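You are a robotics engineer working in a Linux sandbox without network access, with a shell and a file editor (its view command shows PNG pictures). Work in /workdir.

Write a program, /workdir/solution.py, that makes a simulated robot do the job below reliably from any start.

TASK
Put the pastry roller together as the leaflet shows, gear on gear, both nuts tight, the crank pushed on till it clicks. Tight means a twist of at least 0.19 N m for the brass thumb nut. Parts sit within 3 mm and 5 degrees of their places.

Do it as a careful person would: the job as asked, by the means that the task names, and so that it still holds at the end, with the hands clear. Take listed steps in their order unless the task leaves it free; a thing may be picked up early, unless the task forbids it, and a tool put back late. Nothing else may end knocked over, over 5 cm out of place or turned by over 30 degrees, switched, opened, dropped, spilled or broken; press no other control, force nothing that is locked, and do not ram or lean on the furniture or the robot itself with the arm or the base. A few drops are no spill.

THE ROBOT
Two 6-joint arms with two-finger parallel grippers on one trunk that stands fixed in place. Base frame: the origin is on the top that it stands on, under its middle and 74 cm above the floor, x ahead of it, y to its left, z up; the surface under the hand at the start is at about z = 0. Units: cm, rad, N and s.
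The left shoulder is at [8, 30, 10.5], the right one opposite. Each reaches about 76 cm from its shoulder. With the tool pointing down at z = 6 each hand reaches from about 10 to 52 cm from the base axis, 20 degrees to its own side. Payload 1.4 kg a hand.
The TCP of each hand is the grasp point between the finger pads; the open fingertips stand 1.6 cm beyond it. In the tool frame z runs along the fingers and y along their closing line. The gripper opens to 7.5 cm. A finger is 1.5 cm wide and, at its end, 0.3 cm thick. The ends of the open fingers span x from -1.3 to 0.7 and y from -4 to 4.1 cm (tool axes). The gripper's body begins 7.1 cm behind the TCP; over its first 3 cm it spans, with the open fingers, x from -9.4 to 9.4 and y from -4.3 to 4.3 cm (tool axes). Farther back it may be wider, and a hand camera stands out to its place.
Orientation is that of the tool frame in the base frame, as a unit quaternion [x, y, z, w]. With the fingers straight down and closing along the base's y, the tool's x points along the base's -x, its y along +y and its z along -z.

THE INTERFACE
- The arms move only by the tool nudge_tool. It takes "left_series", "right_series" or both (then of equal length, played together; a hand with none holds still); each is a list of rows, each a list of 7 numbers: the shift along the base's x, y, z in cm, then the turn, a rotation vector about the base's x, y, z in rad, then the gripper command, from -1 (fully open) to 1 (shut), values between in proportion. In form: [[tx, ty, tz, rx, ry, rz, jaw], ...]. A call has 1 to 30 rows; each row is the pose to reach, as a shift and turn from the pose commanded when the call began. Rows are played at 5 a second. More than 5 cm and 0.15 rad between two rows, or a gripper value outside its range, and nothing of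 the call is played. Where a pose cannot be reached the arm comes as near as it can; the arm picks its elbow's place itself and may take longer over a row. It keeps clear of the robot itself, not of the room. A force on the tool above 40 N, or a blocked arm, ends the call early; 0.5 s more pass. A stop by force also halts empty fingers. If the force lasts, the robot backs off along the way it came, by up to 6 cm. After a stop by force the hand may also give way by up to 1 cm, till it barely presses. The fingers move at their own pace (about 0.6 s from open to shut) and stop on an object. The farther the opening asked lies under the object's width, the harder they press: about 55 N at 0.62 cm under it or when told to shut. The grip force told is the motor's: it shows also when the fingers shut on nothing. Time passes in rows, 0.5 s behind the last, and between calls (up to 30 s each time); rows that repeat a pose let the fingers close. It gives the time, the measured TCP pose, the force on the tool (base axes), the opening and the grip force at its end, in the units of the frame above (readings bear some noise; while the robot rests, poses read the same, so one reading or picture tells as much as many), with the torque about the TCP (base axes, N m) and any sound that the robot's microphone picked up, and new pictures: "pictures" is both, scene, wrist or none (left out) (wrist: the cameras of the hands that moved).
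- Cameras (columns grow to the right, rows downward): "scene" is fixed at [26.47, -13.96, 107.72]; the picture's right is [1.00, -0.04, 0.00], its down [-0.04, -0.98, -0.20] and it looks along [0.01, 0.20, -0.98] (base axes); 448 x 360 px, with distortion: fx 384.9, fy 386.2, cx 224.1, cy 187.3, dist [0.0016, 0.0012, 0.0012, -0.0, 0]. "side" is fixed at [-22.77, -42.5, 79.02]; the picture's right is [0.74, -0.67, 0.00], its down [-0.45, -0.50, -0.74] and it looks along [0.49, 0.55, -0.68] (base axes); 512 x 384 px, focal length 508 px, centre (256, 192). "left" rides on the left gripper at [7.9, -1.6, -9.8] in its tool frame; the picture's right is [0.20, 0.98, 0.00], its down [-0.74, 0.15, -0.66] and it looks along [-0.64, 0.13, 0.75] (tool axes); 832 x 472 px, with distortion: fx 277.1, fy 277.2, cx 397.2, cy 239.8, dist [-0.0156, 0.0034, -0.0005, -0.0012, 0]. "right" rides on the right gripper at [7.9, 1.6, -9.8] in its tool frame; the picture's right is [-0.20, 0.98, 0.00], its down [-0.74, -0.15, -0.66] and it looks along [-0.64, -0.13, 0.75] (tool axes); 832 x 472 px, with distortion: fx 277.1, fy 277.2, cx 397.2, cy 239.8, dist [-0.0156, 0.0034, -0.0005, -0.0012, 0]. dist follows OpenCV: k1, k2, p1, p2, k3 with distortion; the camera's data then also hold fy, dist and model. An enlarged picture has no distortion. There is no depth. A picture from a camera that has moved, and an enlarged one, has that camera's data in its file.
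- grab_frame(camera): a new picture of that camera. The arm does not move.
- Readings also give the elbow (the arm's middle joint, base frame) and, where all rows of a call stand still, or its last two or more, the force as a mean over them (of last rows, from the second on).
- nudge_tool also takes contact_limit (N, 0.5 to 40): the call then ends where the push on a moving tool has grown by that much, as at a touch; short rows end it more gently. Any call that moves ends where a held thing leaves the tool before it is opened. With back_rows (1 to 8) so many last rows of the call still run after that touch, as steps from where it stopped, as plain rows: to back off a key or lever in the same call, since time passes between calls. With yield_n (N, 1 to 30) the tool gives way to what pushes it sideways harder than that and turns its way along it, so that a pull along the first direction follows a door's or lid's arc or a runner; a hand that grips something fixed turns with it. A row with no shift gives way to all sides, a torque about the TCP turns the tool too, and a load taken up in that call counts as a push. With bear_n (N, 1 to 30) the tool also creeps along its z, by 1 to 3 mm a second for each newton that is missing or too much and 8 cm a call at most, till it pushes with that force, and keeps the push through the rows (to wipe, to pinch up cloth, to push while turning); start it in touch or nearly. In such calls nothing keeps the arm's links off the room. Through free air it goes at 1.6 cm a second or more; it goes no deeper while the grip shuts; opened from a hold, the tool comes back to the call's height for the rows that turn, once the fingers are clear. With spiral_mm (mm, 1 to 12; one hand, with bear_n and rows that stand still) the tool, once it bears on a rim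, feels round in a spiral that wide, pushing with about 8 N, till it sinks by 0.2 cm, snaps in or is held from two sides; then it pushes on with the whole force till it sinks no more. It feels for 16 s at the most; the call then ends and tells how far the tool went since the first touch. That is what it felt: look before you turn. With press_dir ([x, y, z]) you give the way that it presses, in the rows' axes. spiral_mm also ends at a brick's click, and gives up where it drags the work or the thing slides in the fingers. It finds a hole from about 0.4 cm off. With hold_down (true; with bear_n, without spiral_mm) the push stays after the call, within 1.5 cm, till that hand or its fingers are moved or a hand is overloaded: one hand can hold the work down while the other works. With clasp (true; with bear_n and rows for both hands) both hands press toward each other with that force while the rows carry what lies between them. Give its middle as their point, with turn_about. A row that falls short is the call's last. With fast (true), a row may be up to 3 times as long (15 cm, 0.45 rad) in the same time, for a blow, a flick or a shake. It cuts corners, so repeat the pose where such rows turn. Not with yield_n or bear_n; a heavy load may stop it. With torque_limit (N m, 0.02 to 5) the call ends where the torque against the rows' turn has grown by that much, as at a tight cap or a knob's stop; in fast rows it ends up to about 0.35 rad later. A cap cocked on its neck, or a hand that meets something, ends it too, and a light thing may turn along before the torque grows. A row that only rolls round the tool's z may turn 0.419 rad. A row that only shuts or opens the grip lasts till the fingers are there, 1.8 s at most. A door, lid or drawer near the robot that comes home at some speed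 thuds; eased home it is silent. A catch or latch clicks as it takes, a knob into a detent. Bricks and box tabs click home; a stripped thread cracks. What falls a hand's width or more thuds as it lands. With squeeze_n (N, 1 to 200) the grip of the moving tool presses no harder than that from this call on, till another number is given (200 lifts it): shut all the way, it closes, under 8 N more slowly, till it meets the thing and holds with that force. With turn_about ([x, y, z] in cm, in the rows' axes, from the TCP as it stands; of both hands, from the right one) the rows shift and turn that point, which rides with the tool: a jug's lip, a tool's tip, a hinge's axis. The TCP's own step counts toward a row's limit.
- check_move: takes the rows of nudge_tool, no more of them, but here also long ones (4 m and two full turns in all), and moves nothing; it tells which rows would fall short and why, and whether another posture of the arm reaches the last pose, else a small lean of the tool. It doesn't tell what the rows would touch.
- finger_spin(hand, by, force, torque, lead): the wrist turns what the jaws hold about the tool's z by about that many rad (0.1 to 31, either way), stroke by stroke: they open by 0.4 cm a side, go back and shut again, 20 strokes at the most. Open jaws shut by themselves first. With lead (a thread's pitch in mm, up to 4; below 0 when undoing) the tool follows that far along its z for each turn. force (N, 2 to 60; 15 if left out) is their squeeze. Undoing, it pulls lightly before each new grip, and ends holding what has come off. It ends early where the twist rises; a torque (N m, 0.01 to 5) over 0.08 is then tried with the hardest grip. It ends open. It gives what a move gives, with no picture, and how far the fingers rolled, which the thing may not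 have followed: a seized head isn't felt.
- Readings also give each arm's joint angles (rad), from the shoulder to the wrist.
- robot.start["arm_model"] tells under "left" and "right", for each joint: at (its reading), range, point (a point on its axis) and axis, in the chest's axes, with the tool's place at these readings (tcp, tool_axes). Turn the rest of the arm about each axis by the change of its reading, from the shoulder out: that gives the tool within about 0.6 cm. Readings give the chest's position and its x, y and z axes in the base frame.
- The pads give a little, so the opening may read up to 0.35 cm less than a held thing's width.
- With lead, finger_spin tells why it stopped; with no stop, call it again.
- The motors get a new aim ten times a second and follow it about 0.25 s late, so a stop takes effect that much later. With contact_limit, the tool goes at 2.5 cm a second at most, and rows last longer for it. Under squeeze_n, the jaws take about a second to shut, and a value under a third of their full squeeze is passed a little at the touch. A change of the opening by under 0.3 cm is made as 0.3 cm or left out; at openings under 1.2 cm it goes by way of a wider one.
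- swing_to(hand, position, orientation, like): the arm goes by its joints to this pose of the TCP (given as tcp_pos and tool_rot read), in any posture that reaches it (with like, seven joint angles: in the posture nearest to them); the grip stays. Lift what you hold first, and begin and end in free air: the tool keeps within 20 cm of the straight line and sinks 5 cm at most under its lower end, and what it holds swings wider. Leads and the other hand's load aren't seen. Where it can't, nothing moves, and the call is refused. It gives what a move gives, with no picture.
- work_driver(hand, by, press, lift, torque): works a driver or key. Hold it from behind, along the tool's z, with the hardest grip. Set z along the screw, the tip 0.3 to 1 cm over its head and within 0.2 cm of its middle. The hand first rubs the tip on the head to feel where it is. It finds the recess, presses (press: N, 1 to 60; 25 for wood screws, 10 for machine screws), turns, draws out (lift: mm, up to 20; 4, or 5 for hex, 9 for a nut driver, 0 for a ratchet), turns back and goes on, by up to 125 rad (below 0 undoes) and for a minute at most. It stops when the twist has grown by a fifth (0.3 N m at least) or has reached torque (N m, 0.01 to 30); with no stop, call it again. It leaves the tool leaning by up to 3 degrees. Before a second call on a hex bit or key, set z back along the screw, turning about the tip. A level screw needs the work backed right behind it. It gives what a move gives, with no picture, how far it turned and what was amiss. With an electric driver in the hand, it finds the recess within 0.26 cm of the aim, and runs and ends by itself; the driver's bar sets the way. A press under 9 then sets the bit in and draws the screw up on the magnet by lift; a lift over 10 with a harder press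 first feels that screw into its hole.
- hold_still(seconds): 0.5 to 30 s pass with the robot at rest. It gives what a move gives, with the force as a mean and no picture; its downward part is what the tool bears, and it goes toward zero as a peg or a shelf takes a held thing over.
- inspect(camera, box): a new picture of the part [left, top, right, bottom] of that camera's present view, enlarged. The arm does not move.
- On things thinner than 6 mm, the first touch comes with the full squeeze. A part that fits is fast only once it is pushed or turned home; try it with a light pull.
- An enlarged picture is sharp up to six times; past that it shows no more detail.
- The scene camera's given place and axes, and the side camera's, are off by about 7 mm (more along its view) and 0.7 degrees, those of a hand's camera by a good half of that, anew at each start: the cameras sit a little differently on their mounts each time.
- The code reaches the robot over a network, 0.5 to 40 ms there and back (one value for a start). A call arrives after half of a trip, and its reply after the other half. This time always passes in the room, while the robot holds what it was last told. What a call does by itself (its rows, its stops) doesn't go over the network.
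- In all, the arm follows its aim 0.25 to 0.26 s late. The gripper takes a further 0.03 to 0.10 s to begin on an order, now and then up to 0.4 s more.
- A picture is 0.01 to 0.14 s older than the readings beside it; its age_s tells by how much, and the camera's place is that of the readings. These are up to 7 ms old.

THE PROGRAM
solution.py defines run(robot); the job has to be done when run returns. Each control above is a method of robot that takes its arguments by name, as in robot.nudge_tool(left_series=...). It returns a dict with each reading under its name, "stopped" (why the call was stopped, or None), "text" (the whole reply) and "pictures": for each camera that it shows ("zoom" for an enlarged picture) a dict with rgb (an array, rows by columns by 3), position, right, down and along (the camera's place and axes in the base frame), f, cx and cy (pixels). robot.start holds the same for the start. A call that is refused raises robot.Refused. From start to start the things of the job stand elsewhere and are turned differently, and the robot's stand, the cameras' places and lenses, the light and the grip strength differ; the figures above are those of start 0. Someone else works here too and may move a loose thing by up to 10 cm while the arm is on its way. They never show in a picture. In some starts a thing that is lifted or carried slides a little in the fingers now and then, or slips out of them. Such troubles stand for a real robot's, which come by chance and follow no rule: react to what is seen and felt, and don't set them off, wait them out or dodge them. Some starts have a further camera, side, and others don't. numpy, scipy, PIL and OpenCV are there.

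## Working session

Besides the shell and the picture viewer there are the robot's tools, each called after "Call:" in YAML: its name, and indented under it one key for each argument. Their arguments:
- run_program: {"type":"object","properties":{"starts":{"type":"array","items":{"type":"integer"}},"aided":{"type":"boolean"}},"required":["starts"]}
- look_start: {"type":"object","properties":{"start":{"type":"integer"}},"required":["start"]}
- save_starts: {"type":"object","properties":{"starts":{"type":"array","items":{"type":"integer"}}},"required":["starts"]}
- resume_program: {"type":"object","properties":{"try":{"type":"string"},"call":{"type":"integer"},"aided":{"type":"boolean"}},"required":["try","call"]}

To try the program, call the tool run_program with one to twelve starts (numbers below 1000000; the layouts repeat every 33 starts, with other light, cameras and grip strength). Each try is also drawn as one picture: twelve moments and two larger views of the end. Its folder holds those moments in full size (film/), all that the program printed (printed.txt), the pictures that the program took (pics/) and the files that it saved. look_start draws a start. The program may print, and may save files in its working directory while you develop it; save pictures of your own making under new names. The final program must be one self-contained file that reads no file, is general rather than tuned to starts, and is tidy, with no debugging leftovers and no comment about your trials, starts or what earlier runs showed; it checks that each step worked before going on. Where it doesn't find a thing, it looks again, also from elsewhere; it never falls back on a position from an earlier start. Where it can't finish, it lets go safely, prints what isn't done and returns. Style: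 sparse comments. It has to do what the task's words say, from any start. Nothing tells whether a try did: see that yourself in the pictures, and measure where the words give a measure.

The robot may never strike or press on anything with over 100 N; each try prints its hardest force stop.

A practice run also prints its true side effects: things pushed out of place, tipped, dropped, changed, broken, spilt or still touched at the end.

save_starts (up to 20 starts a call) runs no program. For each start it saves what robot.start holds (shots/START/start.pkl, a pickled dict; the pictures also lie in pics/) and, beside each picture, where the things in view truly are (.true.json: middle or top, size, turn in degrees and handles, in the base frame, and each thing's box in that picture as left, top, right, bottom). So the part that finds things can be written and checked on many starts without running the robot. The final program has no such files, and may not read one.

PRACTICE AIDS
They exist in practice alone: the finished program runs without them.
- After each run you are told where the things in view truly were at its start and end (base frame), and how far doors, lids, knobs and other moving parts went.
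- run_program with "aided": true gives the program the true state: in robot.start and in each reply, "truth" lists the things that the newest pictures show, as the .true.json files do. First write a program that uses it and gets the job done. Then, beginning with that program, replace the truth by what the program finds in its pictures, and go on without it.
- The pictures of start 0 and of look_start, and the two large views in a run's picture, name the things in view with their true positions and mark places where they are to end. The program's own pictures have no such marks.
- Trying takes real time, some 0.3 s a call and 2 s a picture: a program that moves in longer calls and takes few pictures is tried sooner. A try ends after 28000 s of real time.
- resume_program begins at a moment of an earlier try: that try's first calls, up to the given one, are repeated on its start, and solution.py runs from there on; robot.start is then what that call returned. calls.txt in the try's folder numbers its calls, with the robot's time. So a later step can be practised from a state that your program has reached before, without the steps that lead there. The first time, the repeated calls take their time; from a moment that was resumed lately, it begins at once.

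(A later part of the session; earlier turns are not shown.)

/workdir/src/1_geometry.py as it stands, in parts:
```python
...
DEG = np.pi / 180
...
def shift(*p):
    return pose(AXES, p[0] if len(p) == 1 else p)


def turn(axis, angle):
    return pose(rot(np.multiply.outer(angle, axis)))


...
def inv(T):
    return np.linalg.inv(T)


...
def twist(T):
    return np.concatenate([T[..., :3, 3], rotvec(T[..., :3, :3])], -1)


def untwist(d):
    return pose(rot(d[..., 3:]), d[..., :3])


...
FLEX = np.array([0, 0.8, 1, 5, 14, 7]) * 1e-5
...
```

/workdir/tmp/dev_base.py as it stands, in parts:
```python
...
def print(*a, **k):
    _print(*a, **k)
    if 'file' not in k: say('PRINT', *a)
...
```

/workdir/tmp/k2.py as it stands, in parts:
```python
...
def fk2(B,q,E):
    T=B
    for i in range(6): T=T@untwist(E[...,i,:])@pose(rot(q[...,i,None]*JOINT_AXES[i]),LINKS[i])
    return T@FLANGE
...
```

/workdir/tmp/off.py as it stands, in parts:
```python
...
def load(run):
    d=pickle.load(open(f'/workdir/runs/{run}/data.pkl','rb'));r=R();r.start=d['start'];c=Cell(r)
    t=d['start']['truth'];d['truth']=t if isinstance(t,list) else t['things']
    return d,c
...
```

```bash
cd /workdir && export OMP_NUM_THREADS=1; cat > tmp/k3.py <<'EOF'
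exec(open('/workdir/tmp/k2.py').read().split("# x:")[0])
A=pickle.load(open('tmp/kA.pkl','rb'))
def err(a,x):
    M=a['M']@untwist(x[6:12]);Q=a['Q']
    W=a['W']@turn(Z,x[12]*(a['names']=='frame'))
    return twist(inv(fk2(a['B'],Q+x[:6]+(FLEX+x[13:19])*a['tau']+x[19:25]*(Q-[0,0,0,1,0,0]),x[25:61].reshape(6,6))@shift(x[61:64])@M@a['S'])@W),M
def rows(a,x):
    e,M=err(a,x)
    return np.r_[np.einsum('nij,nj->ni',a['Wt'],e).ravel(),a['fin'][1]@twist(inv(M@a['fin'][0]))]
def SD(stand=(.15,.15,.3,.015,.015,0),tool=0,flex=0,gain=0,link=0,axes=0,off=.05):
    return np.r_[np.ones(6)*off,[.4]*3,[.008]*3,.005,np.ones(6)*flex,np.ones(6)*gain,stand,np.tile([link]*3+[axes]*3,5),np.ones(3)*tool]
def solve(a,sd,mean=0):
    k=sd>0
    def f(z):
        x=np.zeros(64)+mean;x[k]+=z*sd[k];return np.r_[rows(a,x),z]
    s=least_squares(f,np.zeros(k.sum()),loss='soft_l1',f_scale=2,max_nfev=30);x=np.zeros(64)+mean;x[k]+=s.x*sd[k]
    return x,np.sum(4*2*(np.sqrt(1+rows(a,x)**2/4)-1))
if __name__=='__main__':
  for a in A:
    if np.abs(a['x'][3:6]).max()<2.5*DEG: continue
    print(a['run'][9:],a['side'][0])
    for name,sd in(('stand',SD((2,2,2,.015,.015,0))),('tool',SD((0,0,0,.015,.015,0),2)),('both',SD((2,2,2,.015,.015,0),2))):
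        x,c=solve(a,sd);print('   ',name,round(c),'off',(x[:6]/DEG).round(1),'stand',(x[25:30]*[1,1,1,57,57]).round(2),'tool',x[61:].round(2))
EOF
python tmp/k3.py
```

```text
6 r
    stand 91 off [ 0.3  0.1  0.4 -5.6 -0.8 -0.7] stand [-1.94  0.2   0.19  0.79 -0.92] tool [0. 0. 0.]
    tool 552 off [ 1.8 -0.9  1.2 -5.3 -1.1 -0.1] stand [ 0.    0.    0.    0.47 -0.95] tool [ 0.07  0.01 -0.49]
    both 84 off [ 0.3  0.2  0.3 -5.5 -0.8 -0.7] stand [-1.89  0.22  0.12  0.79 -0.91] tool [ 0.12  0.01 -0.1 ]
58 l
    stand 45 off [-0.1  0.4 -0.5  2.3 -0.2 -3.1] stand [ 1.04  0.29 -0.25  0.08 -0.93] tool [0. 0. 0.]
    tool 543 off [ 0.6  1.4 -2.1  2.8 -0.4 -2.6] stand [ 0.    0.    0.    0.03 -0.76] tool [-0.12  0.13  0.63]
    both 39 off [-0.1  0.4 -0.4  2.3 -0.2 -3. ] stand [ 1.05  0.28 -0.25  0.07 -0.92] tool [ 0.12  0.01 -0.06]
57 l
    stand 569 off [ 1.3  0.2 -0.  -3.9 -2.9 -4.2] stand [-1.38  0.53  0.29  0.33 -0.98] tool [0. 0. 0.]
    tool 1652 off [ 0.8 -1.3  1.9 -4.3 -2.8 -4.6] stand [ 0.    0.    0.    0.4  -1.13] tool [ 0.15 -0.19 -1.11]
    both 565 off [ 1.2  0.2 -0.  -3.9 -2.9 -4.3] stand [-1.39  0.54  0.31  0.33 -0.97] tool [0.1  0.03 0.02]
47 l
    stand 99 off [ 0.5  0.2 -0.4 -0.3 -1.5  3.6] stand [-0.03 -0.06 -0.17  0.27 -0.97] tool [0. 0. 0.]
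    tool 107 off [ 0.4  0.1  0.  -0.6 -1.5  3.6] stand [ 0.    0.    0.    0.27 -0.92] tool [ 0.13 -0.02 -0.05]
    both 91 off [ 0.5  0.3 -0.4 -0.3 -1.5  3.7] stand [-0.01 -0.06 -0.19  0.26 -0.97] tool [ 0.12 -0.03 -0.07]
47 r
    stand 107 off [-0.4  0.5  0.   2.8  1.3  4.1] stand [ 1.53 -0.58 -0.31 -0.25 -1.5 ] tool [0. 0. 0.]
    tool 369 off [-1.9  1.2  0.2  2.   1.4  3.6] stand [ 0.    0.    0.   -0.11 -1.42] tool [ 0.17 -0.04 -0.01]
    both 92 off [-0.3  0.5 -0.1  2.9  1.3  4.1] stand [ 1.61 -0.53 -0.39 -0.21 -1.52] tool [ 0.17  0.01 -0.17]
5 l
    stand 72 off [-0.3 -0.2 -0.1 -2.8  1.9  2.1] stand [-1.15 -0.4   0.24 -0.11 -0.32] tool [0. 0. 0.]
    tool 349 off [-1.7 -0.  -0.8 -2.1  2.1  2.1] stand [ 0.    0.    0.   -0.21 -0.2 ] tool [ 0.2   0.02 -0.12]
    both 64 off [-0.4 -0.1 -0.1 -2.8  1.9  2.1] stand [-1.14 -0.4   0.24 -0.11 -0.31] tool [ 0.13  0.05 -0.04]
5 r
    stand 98 off [ 0.6  0.1 -0.2 -2.9 -0.8  3.5] stand [-1.05 -0.41  0.18  0.29 -0.72] tool [0. 0. 0.]
    tool 353 off [ 1.1 -0.9  1.7 -3.5 -1.3  3.7] stand [ 0.    0.    0.    0.54 -0.99] tool [ 0.13  0.14 -0.9 ]
    both 95 off [ 0.7  0.1 -0.1 -2.9 -0.8  3.5] stand [-1.03 -0.41  0.18  0.3  -0.74] tool [ 0.07  0.01 -0.05]
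3 l
    stand 363 off [ 0.2  0.3 -0.6  6.2 -0.6  1.4] stand [ 2.34  0.01 -0.57 -0.16 -0.49] tool [0. 0. 0.]
    tool 1997 off [ 0.8  2.  -4.   7.4 -1.   1.7] stand [ 0.    0.    0.    0.08 -0.2 ] tool [-0.55  0.38  1.82]
    both 352 off [ 0.2  0.3 -0.5  6.1 -0.6  1.4] stand [ 2.35  0.01 -0.56 -0.18 -0.48] tool [ 0.19  0.05 -0.06]
3 r
    stand 49 off [-0.3  0.8 -0.4  3.2  0.4 -0. ] stand [ 1.09 -0.04 -0.39  0.02 -1.02] tool [0. 0. 0.]
    tool 184 off [-0.8  0.3 -0.1  2.8 -0.1 -0.6] stand [ 0.    0.    0.   -0.11 -0.05] tool [-0.   -0.05  0.29]
    both 40 off [-0.2  0.9 -0.7  3.6  0.4  0. ] stand [ 1.2   0.05 -0.61  0.1  -1.1 ] tool [ 0.11 -0.01 -0.17]
22 r
    stand 170 off [-0.5  1.1 -0.4  0.4  2.7 -3.3] stand [ 0.53 -0.2  -0.27  0.04 -1.43] tool [0. 0. 0.]
    tool 197 off [-1.2  1.2  0.2 -0.2  2.8 -3.5] stand [ 0.    0.    0.    0.07 -1.37] tool [ 0.15 -0.07 -0.13]
    both 148 off [-0.5  1.2 -0.5  0.5  2.7 -3.3] stand [ 0.62 -0.14 -0.4   0.09 -1.49] tool [ 0.18 -0.01 -0.27]
7 r
    stand 259 off [-1.   0.7 -0.8  6.   1.3  0.2] stand [ 2.03  0.11 -0.72  0.65 -0.62] tool [0. 0. 0.]
    tool 860 off [-2.1  2.3 -3.3  6.5  1.3 -0.6] stand [ 0.    0.    0.    0.94 -0.2 ] tool [ 0.14 -0.    1.57]
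    both 237 off [-1.   0.7 -0.9  6.   1.2  0.2] stand [ 2.04  0.1  -0.72  0.65 -0.61] tool [ 0.32 -0.02 -0.  ]
29 l
    stand 61 off [-0.  -0.4  0.   1.9 -0.3 -3.8] stand [ 0.93  0.47 -0.31  0.17 -0.65] tool [0. 0. 0.]
    tool 278 off [ 1.1 -0.5  1.   1.  -0.3 -3.6] stand [ 0.    0.    0.    0.08 -0.66] tool [ 0.12  0.06 -0.01]
    both 54 off [-0.  -0.4  0.   1.9 -0.3 -3.8] stand [ 0.93  0.47 -0.3   0.16 -0.64] tool [ 0.13  0.02 -0.02]
2 l
    stand 64 off [ 0.2  0.8  0.1  3.1 -0.5  0.5] stand [ 1.56 -0.04 -0.26  0.11 -1.36] tool [0. 0. 0.]
    tool 1245 off [ 1.   2.1 -1.6  3.2 -0.7  1. ] stand [ 0.    0.    0.    0.15 -1.17] tool [-0.14  0.07  0.82]
    both 57 off [ 0.3  0.8  0.1  3.1 -0.5  0.5] stand [ 1.58 -0.05 -0.28  0.1  -1.35] tool [ 0.1  -0.02 -0.09]
2 r
    stand 29 off [ 0.9 -0.6  0.8 -0.4 -2.5 -0.1] stand [ 0.24  0.18  0.09 -0.05 -0.5 ] tool [0. 0. 0.]
    tool 82 off [ 0.8 -0.8  0.1 -0.1 -2.5 -0.2] stand [ 0.    0.    0.   -0.4  -0.19] tool [0.09 0.02 0.02]
    both 25 off [ 0.9 -0.6  0.6 -0.3 -2.5 -0.1] stand [ 0.27  0.2   0.02 -0.03 -0.49] tool [ 0.09  0.   -0.06]
15 l
    stand 90 off [-0.2 -0.   0.3  2.6  1.   0.1] stand [ 1.35 -0.1  -0.18 -0.02 -0.89] tool [0. 0. 0.]
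    tool 501 off [ 1.2  0.5 -0.3  2.1  0.6  0.1] stand [ 0.    0.    0.    0.26 -0.84] tool [0.1  0.04 0.18]
    both 81 off [-0.2 -0.   0.3  2.6  1.   0. ] stand [ 1.37 -0.11 -0.21 -0.04 -0.88] tool [ 0.13  0.04 -0.1 ]
15 r
    stand 59 off [ 0.2  0.4 -1.2  3.7 -0.1  1.5] stand [ 1.41 -0.17 -0.64 -0.22 -0.91] tool [0. 0. 0.]
    tool 483 off [-0.9  1.5 -2.   3.3 -0.1  0.8] stand [ 0.    0.    0.    0.11 -0.69] tool [-0.07 -0.32  0.67]
    both 52 off [ 0.2  0.3 -1.1  3.6 -0.1  1.6] stand [ 1.44 -0.15 -0.63 -0.21 -0.91] tool [ 0.12 -0.03 -0.1 ]
14 l
    stand 54 off [ 0.6  0.3 -0.4 -0.2 -1.6  3.8] stand [-0.   -0.1  -0.2   0.25 -1.05] tool [0. 0. 0.]
    tool 71 off [ 0.5  0.1  0.  -0.5 -1.5  3.7] stand [ 0.    0.    0.    0.29 -0.98] tool [ 0.13 -0.01 -0.03]
    both 47 off [ 0.6  0.3 -0.4 -0.2 -1.6  3.8] stand [ 0.02 -0.1  -0.2   0.24 -1.05] tool [ 0.12  0.   -0.07]
14 r
    stand 85 off [-0.2  0.7  0.3  2.4  1.2  4.1] stand [ 1.55 -0.64 -0.13 -0.07 -1.5 ] tool [0. 0. 0.]
    tool 374 off [-1.9  1.1  0.3  2.   1.2  3.6] stand [ 0.    0.    0.   -0.01 -1.42] tool [ 0.16 -0.06  0.12]
    both 75 off [-0.2  0.7  0.3  2.4  1.2  4. ] stand [ 1.56 -0.64 -0.12 -0.08 -1.5 ] tool [0.17 0.02 0.01]
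13 l
    stand 204 off [-0.1  0.1  0.1 -3.  -0.2  2.1] stand [-1.    0.02  0.11  0.27 -1.03] tool [0. 0. 0.]
    tool 665 off [-0.1 -0.9  2.  -4.  -0.2  2.2] stand [ 0.    0.    0.    0.19 -0.96] tool [ 0.15  0.23 -0.96]
    both 194 off [-0.1  0.1  0.1 -3.  -0.2  2.1] stand [-1.    0.01  0.13  0.26 -1.03] tool [ 0.17 -0.01  0.01]
10 l
    stand 72 off [ 0.2  0.5 -0.7  2.6 -1.2 -1.1] stand [ 0.98  0.35 -0.39  0.37 -1.29] tool [0. 0. 0.]
    tool 513 off [ 0.7  1.2 -1.9  3.  -1.4 -0.9] stand [ 0.    0.    0.    0.31 -1.24] tool [-0.13  0.06  0.97]
    both 67 off [ 0.1  0.5 -0.7  2.5 -1.2 -1.1] stand [ 0.99  0.36 -0.36  0.36 -1.29] tool [ 0.11  0.02 -0.01]
```

```bash
cd /workdir && ls && wc -l src/*.py && cat src/1_geometry.py src/2_model.py
```

```text
__pycache__
build.sh
ex.py
kin.py
m_cal.py
m_cal2.py
m_frame.py
m_frame2.py
m_kp.py
m_parts.py
m_step.py
mont.py
pics
runs
shots
solution.py
src
start0
tmp
vis0.py
  174 src/1_geometry.py
  160 src/2_model.py
  220 src/3_shapes.py
  291 src/4_vision.py
  265 src/5_arm.py
  277 src/6_cell.py
  119 src/7_frame.py
  347 src/8_parts.py
  153 src/9_fasten.py
 2006 total
"""Assembles the pastry roller. Units: cm, rad, N. Poses are 4x4 matrices."""
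import functools
import heapq
import itertools

import cv2
import numpy as np
from scipy.optimize import least_squares
from scipy.sparse.csgraph import dijkstra
from scipy.spatial import ConvexHull
from scipy.spatial.transform import Rotation

X, Y, Z = AXES = np.eye(3)
DEG = np.pi / 180


class Failed(Exception):
    """A step did not work."""


# ---------------------------------------------------------------- geometry

def rot(vector):
    vector = np.array(vector, float)
    return Rotation.from_rotvec(vector.reshape(-1, 3)).as_matrix().reshape(vector.shape + (3,))


def rotvec(R):
    return Rotation.from_matrix(R).as_rotvec()


def pose(R=AXES, p=(0, 0, 0)):
    R, p = np.asarray(R), np.asarray(p)
    T = np.zeros(np.broadcast_shapes(R.shape[:-2], p.shape[:-1]) + (4, 4))
    T[..., :3, :3], T[..., :3, 3], T[..., 3, 3] = R, p, 1
    return T


def shift(*p):
    return pose(AXES, p[0] if len(p) == 1 else p)


def turn(axis, angle):
    return pose(rot(np.multiply.outer(angle, axis)))


def flat(x, y, yaw, z=0.0):
    return pose(rot(np.multiply.outer(yaw, Z)), np.stack(np.broadcast_arrays(x, y, z), -1))


def inv(T):
    return np.linalg.inv(T)


def apply(T, points):
    return points @ np.swapaxes(T[..., :3, :3], -1, -2) + T[..., None, :3, 3]


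def twist(T):
    return np.concatenate([T[..., :3, 3], rotvec(T[..., :3, :3])], -1)


def untwist(d):
    return pose(rot(d[..., 3:]), d[..., :3])


def heading(T):
    return np.arctan2(T[..., 1, 0], T[..., 0, 0])


def wrap(angle):
    return (angle + np.pi) % (2 * np.pi) - np.pi


def norm(v):
    return np.linalg.norm(v, axis=-1)


def unit(v):
    return v / (norm(v)[..., None] + 1e-12)


def thinned(array, most):
    return array[np.linspace(0, len(array) - 1, min(most, len(array))).astype(int)]


def batches(array, size):
    return [array[first:first + size] for first in range(0, len(array), size)]


def between(A, B, share):
    """Poses on the straight way from A to B."""
    share = np.asarray(share, float)[..., None]
    R = rot(share * rotvec(B[:3, :3] @ A[:3, :3].T)) @ A[:3, :3]
    return pose(R, A[:3, 3] + share * (B[:3, 3] - A[:3, 3]))


def shortest_way(nodes, free):
    """The shortest way from node 0 to node 1 whose legs are all free, or None."""
    lengths, free = norm(nodes[:, None] - nodes) ** 1.2 + 0.3, functools.cache(free)
    for _ in range(300):
        onward, way = dijkstra(lengths, indices=1, return_predecessors=True)[1], [0]
        if onward[0] < 0:
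            break
        while way[-1] != 1:
            way.append(onward[way[-1]])
        blocked = next((leg for leg in sorted(zip(way, way[1:]), key=min) if not free(*sorted(leg))), None)
        if blocked is None:
            return nodes[way]
        lengths[blocked] = lengths[blocked[::-1]] = np.inf
    return None


# -------------------------------------------------------------- kinematics

JOINT_AXES = np.array([Z, Y, Y, Y, Z, X])
LINKS = np.array([[0, 0, 0], [2, 0, 10.5], [0, 0, 26.4], [24.5, 0, 6], [7.4, 0, 0], [0, 0, 0]])
FLANGE = pose(np.array([-Z, Y, X]).T, (16.63, 0, -4.4))
LOW = np.array([-2.5, -1.536, -1.536, -1.536, -1.536, -2.059])
HIGH = np.array([2.5, 2.059, 1.483, 1.536, 1.536, 2.059])
STIFFNESS = np.array([8000, 8000, 8000, 1000, 1000, 1000.0])
FRICTION_LAG = np.array([4, 7, 9, 7, 7.5, 8]) * 1e-3
FLEX = np.array([0, 0.8, 1, 5, 14, 7]) * 1e-5
ERROR_SIZES = np.r_[[0.05] * 6, 0.15, 0.15, 0.3, 0.015, 0.015, 0.001, [0.4] * 3, [0.008] * 3]


def chain(stand, q):
    """The poses of the six joints and of the tool."""
    T, poses = stand, []
    for i in range(6):
        T = T @ pose(rot(q[..., i, None] * JOINT_AXES[i]), LINKS[i])
        poses.append(T)
    return np.stack(poses + [T @ FLANGE], -3)


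def forward(stand, q):
    return chain(stand, q)[..., 6, :, :]


def inverse(stand, T):
    """Joint angles for a tool pose; out of reach gives angles beyond the limits."""
    F = inv(stand) @ T @ inv(FLANGE)
    w = F[..., :3, 3]
    yaw = np.arctan2(w[..., 1], w[..., 0])
    M = rot(-yaw[..., None] * Z) @ F[..., :3, :3]
    pitch = np.arctan2(-M[..., 2, 0], M[..., 0, 0])
    pitch = wrap(pitch - 1) + 1
    r = norm(w[..., :2]) - LINKS[1, 0] - LINKS[4, 0] * np.cos(pitch)
    z = w[..., 2] - LINKS[1, 2] + LINKS[4, 0] * np.sin(pitch)
    upper, fore = norm(LINKS[2]), norm(LINKS[3])
    bend = np.arccos(np.clip((r * r + z * z - upper ** 2 - fore ** 2) / (2 * upper * fore), -1, 1))
    shoulder = np.arctan2(r, z) - np.arctan2(fore * np.sin(bend), upper + fore * np.cos(bend))
    elbow = np.where(bend > 0, bend - np.arctan2(LINKS[3, 0], LINKS[3, 2]), -3)
    return np.stack([yaw, shoulder, elbow, pitch - shoulder - elbow, np.arcsin(np.clip(M[..., 1, 0], -1, 1)),
                     np.arctan2(-M[..., 1, 2], M[..., 1, 1])], -1)


def jacobian(links, point):
    axes = np.einsum('...jab,jb->...ja', links[..., :6, :3, :3], JOINT_AXES)
    arms = point[..., None, :] - links[..., :6, :3, 3]
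    return np.swapaxes(np.concatenate([np.cross(axes, arms), axes], -1), -1, -2)


def gravity_torque(links):
    torque = 0
    for link, point, weight in ((1, LINKS[2], 12), (2, LINKS[3], 10), (6, (-3.5, 0, -11), 10)):
        centre = apply(links[..., link, :, :], np.array([point]))[..., 0, :]
        torque = torque - weight * jacobian(links, centre)[..., 2, :] * (np.arange(6) <= link)
    return torque


def leeway(q):
    """How far the joints are from their nearest limit."""
    return np.minimum(q - LOW, HIGH - q).min(-1)


# ------------------------------------------------------------------ shapes

DIRECTIONS = unit(np.array([p for p in itertools.product(np.linspace(-1, 1, 6), repeat=3) if np.abs(p).max() == 1]))


class Model:
    """A union of convex solids with sampled edges and surface, for seeing and for keeping clear."""

    def __init__(self, spacing, colour=None, halo=0.05, contour=False):
        self.spacing, self.colour, self.halo, self.contour, self.bevel = spacing, colour, halo, contour, 0.0
        self.solids, self.corners, self.edges, self.skin, self.colours = [], [], [], [], []

    def _line(self, a, b, n1, n2, radius=0.0):
        n = int(norm(b - a) / self.spacing + 1.37)
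        points = a + (np.arange(n)[:, None] + 0.5) / n * (b - a)
        self.edges.append(np.hstack([points, np.tile(np.r_[unit(b - a), n1, n2, radius], (n, 1))]))

    def _solid(self, corners, colour):
        hull = ConvexHull(corners)
        planes = hull.equations[np.unique(hull.equations.round(4) + 0.0, axis=0, return_index=True)[1]]
        self.solids.append(planes)
        self.corners.append(corners)
        triangles = corners[hull.simplices]
        area = norm(np.cross(triangles[:, 1] - triangles[:, 0], triangles[:, 2] - triangles[:, 0])) / 2
        random = np.random.default_rng(len(self.solids))
        picks = random.choice(len(area), int(area.sum() / (2.5 * self.spacing) ** 2) + 4, p=area / area.sum())
        points = np.einsum('nk,nkd->nd', random.dirichlet(np.ones(3), len(picks)), triangles[picks])
        self.skin.append(np.hstack([points, hull.equations[picks, :3]]))
        self.colours += [colour or self.colour or ''] * len(picks)
        return planes

    def convex(self, corners, colour=None):
        corners = np.array(corners, float)
        planes = self._solid(corners, colour)
        on = np.abs(corners @ planes[:, :3].T + planes[:, 3]) < 1e-5
        for i, j in itertools.combinations(range(len(planes)), 2):
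            ends = corners[on[:, i] & on[:, j]]
            if len(ends) > 1 and planes[i, :3] @ planes[j, :3] < 0.97:
                self._line(ends[0], ends[-1], planes[i, :3], planes[j, :3])
        return self

    def box(self, xs, ys, zs, colour=None):
        return self.convex(list(itertools.product(xs, ys, zs)), colour)

    def ring(self, centre, normal, radius, hole=True):
        n = int(2 * np.pi * radius / self.spacing + 10.37)
        out = spokes(normal, n)
        normal = np.tile(normal, (n, 1))
        self.edges.append(np.c_[centre + radius * out, np.cross(normal, out), normal,
                                normal if hole else out, np.zeros(n)])
        return self

    def rod(self, a, b, radius, colour=None):
        a, b = np.array(a, float), np.array(b, float)
        axis = unit(b - a)
        self._solid(np.vstack([end + radius * spokes(axis, 16) for end in (a, b)]), colour)
        for end, side in ((a, -1), (b, 1)):
            self.ring(end, side * axis, radius, hole=False)
            self._line(a, b, 0 * axis, 0 * axis, side * radius)
        return self

    def add(self, other, T):
        R = T[:3, :3].T
        self.solids += [planes @ inv(T) for planes in other.solids]
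        self.corners += [apply(T, corners) for corners in other.corners]
        edges = thinned(other.edges, int(len(other.edges) * other.spacing / self.spacing))
        self.edges.append(np.c_[apply(T, edges[:, :3]), edges[:, 3:12] @ np.kron(AXES, R), edges[:, 12]])
        self.skin.append(np.c_[apply(T, other.skin[:, :3]), other.skin[:, 3:] @ R])
        self.colours, self.bevel = [*self.colours, *other.colours], max(self.bevel, other.bevel)
        return self

    def gathered(self):
        self.planes, self.edges, self.skin = map(np.vstack, (self.solids, self.edges, self.skin))
        self.firsts, self.colours = np.cumsum([0] + [len(s) for s in self.solids[:-1]]), np.array(self.colours)
        points = np.vstack([self.edges[self.edges[:, 12] == 0, :3], self.skin[:, :3]])
        self.low, self.high = points.min(0), points.max(0)
        self.centre, self.radius = (self.low + self.high) / 2, norm(self.high - self.low) / 2
        self.points = points[np.unique(np.round(points / max(0.5, self.spacing)), axis=0, return_index=True)[1]]
        return self

    def done(self, bevel=0.0):
        """Drops the samples that lie within the union and draws sharp edges in by the bevel."""
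        edges, self.bevel = self.gathered().edges, bevel
        point, n1, n2 = edges[:, :3], edges[:, 6:9], edges[:, 9:12]
        keep = np.ones(len(edges), bool)
        for a, b in ((n1, n2), (n2, n1)):
            beyond = unit(b - a * np.sum(a * b, 1, keepdims=True))
            keep &= self.distance(point + 0.03 * beyond - 0.002 * a) > 0
            keep &= self.distance(point + 0.03 * a) > 0
        sharp = np.sum(n1 * n2, 1) < 0.999
        edges[sharp, :3] -= bevel * (n1 + n2)[sharp]
        outside = self.distance(self.skin[:, :3] + 0.02 * self.skin[:, 3:]) > 0
        self.edges, self.skin, self.colours = edges[keep | ~sharp | (edges[:, 12] != 0)], self.skin[outside], self.colours[outside]
        return self.gathered()

    def probes(self):
        """Some edge points and some skin points, each with the DIRECTIONS from which it is in sight."""
        eyes = self.centre + (10 + 2 * self.radius) * DIRECTIONS
        edges, skin = thinned(self.edges, 600), thinned(self.skin, 300)
        open_edges = [~self.hides(eye, outline(edges, eye)[0], -0.03 - self.bevel) for eye in eyes]
        open_skin = [~self.hides(eye, skin[:, :3], -0.03) for eye in eyes]
        return (edges, np.transpose(open_edges)), (skin, thinned(self.colours, 300), np.transpose(open_skin))

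    def distance(self, points):
        heights = (some @ self.planes[:, :3].T + self.planes[:, 3] for some in batches(points, 4000))
        return np.concatenate([np.maximum.reduceat(h, self.firsts, -1).min(-1) for h in heights])

    def hides(self, eye, points, grow):
        """Whether the line of sight to each point passes through the model."""
        start = self.planes[:, :3] @ eye + self.planes[:, 3] - grow
        rate = (points - eye) @ self.planes[:, :3].T + 1e-9
        crossing = -start / rate
        enter = np.maximum.reduceat(np.where(rate < 0, crossing, 0), self.firsts, -1)
        leave = np.minimum.reduceat(np.where(rate > 0, crossing, 1), self.firsts, -1)
        return (np.maximum(enter, 0) < np.minimum(leave, 1)).any(-1)


def spokes(axis, n):
    first = unit(np.cross(axis, AXES[np.argmin(np.abs(axis))]))
    return rot(np.outer(np.arange(n) * 2 * np.pi / n, axis)) @ first


def outline(edges, eyes, contour=False):
    """Edge points as seen from each eye, and whether they face it."""
    point, tangent, radius = edges[:, :3], edges[:, 3:6], edges[:, 12:]
    view = eyes[..., None, :] - point
    across = view - tangent * np.sum(view * tangent, -1, keepdims=True)
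    away = norm(across)[..., None] + 1e-6
    lean = np.clip(radius / away, -1, 1)
    point = point + radius / away * (lean * across + np.sqrt(1 - lean ** 2) * np.cross(tangent, across))
    one, other = np.sum(view * edges[:, 6:9], -1) > 0, np.sum(view * edges[:, 9:12], -1) > 0
    return point, (one ^ other if contour else one | other) | (radius[:, 0] != 0)


def depth_into(model, points, most):
    """For each set of points, the least distance to a model, up to most."""
    near = np.all((points > model.low - most) & (points < model.high + most), -1)
    distances = np.full(near.shape, float(most))
    if near.any():
        distances[near] = np.minimum(model.distance(points[near]), most)
    return distances.min(-1)


def clearance(movers, obstacles, most=2.0, floor=True):
    """For each pose of the movers (model, poses), the gap to the obstacles (model, pose) and the table."""
    gaps = np.full(len(movers[0][1]), float(most))
    for model, poses in movers:
        centres = apply(poses, model.centre[None])[:, 0]
        if floor:
            gaps = np.minimum(gaps, (model.points @ poses[:, 2, :3].T + poses[:, 2, 3]).min(0))
        for other, T in obstacles:
            close = (other.distance(apply(inv(T), centres)) < model.radius + most) & (gaps > -0.3)
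            for near in batches(np.flatnonzero(close), 100):
                M = inv(T) @ poses[near]
                gaps[near] = np.minimum.reduce([gaps[near], depth_into(other, apply(M, model.points), most),
                                                depth_into(model, apply(inv(M), other.points), most)])
    return gaps
```

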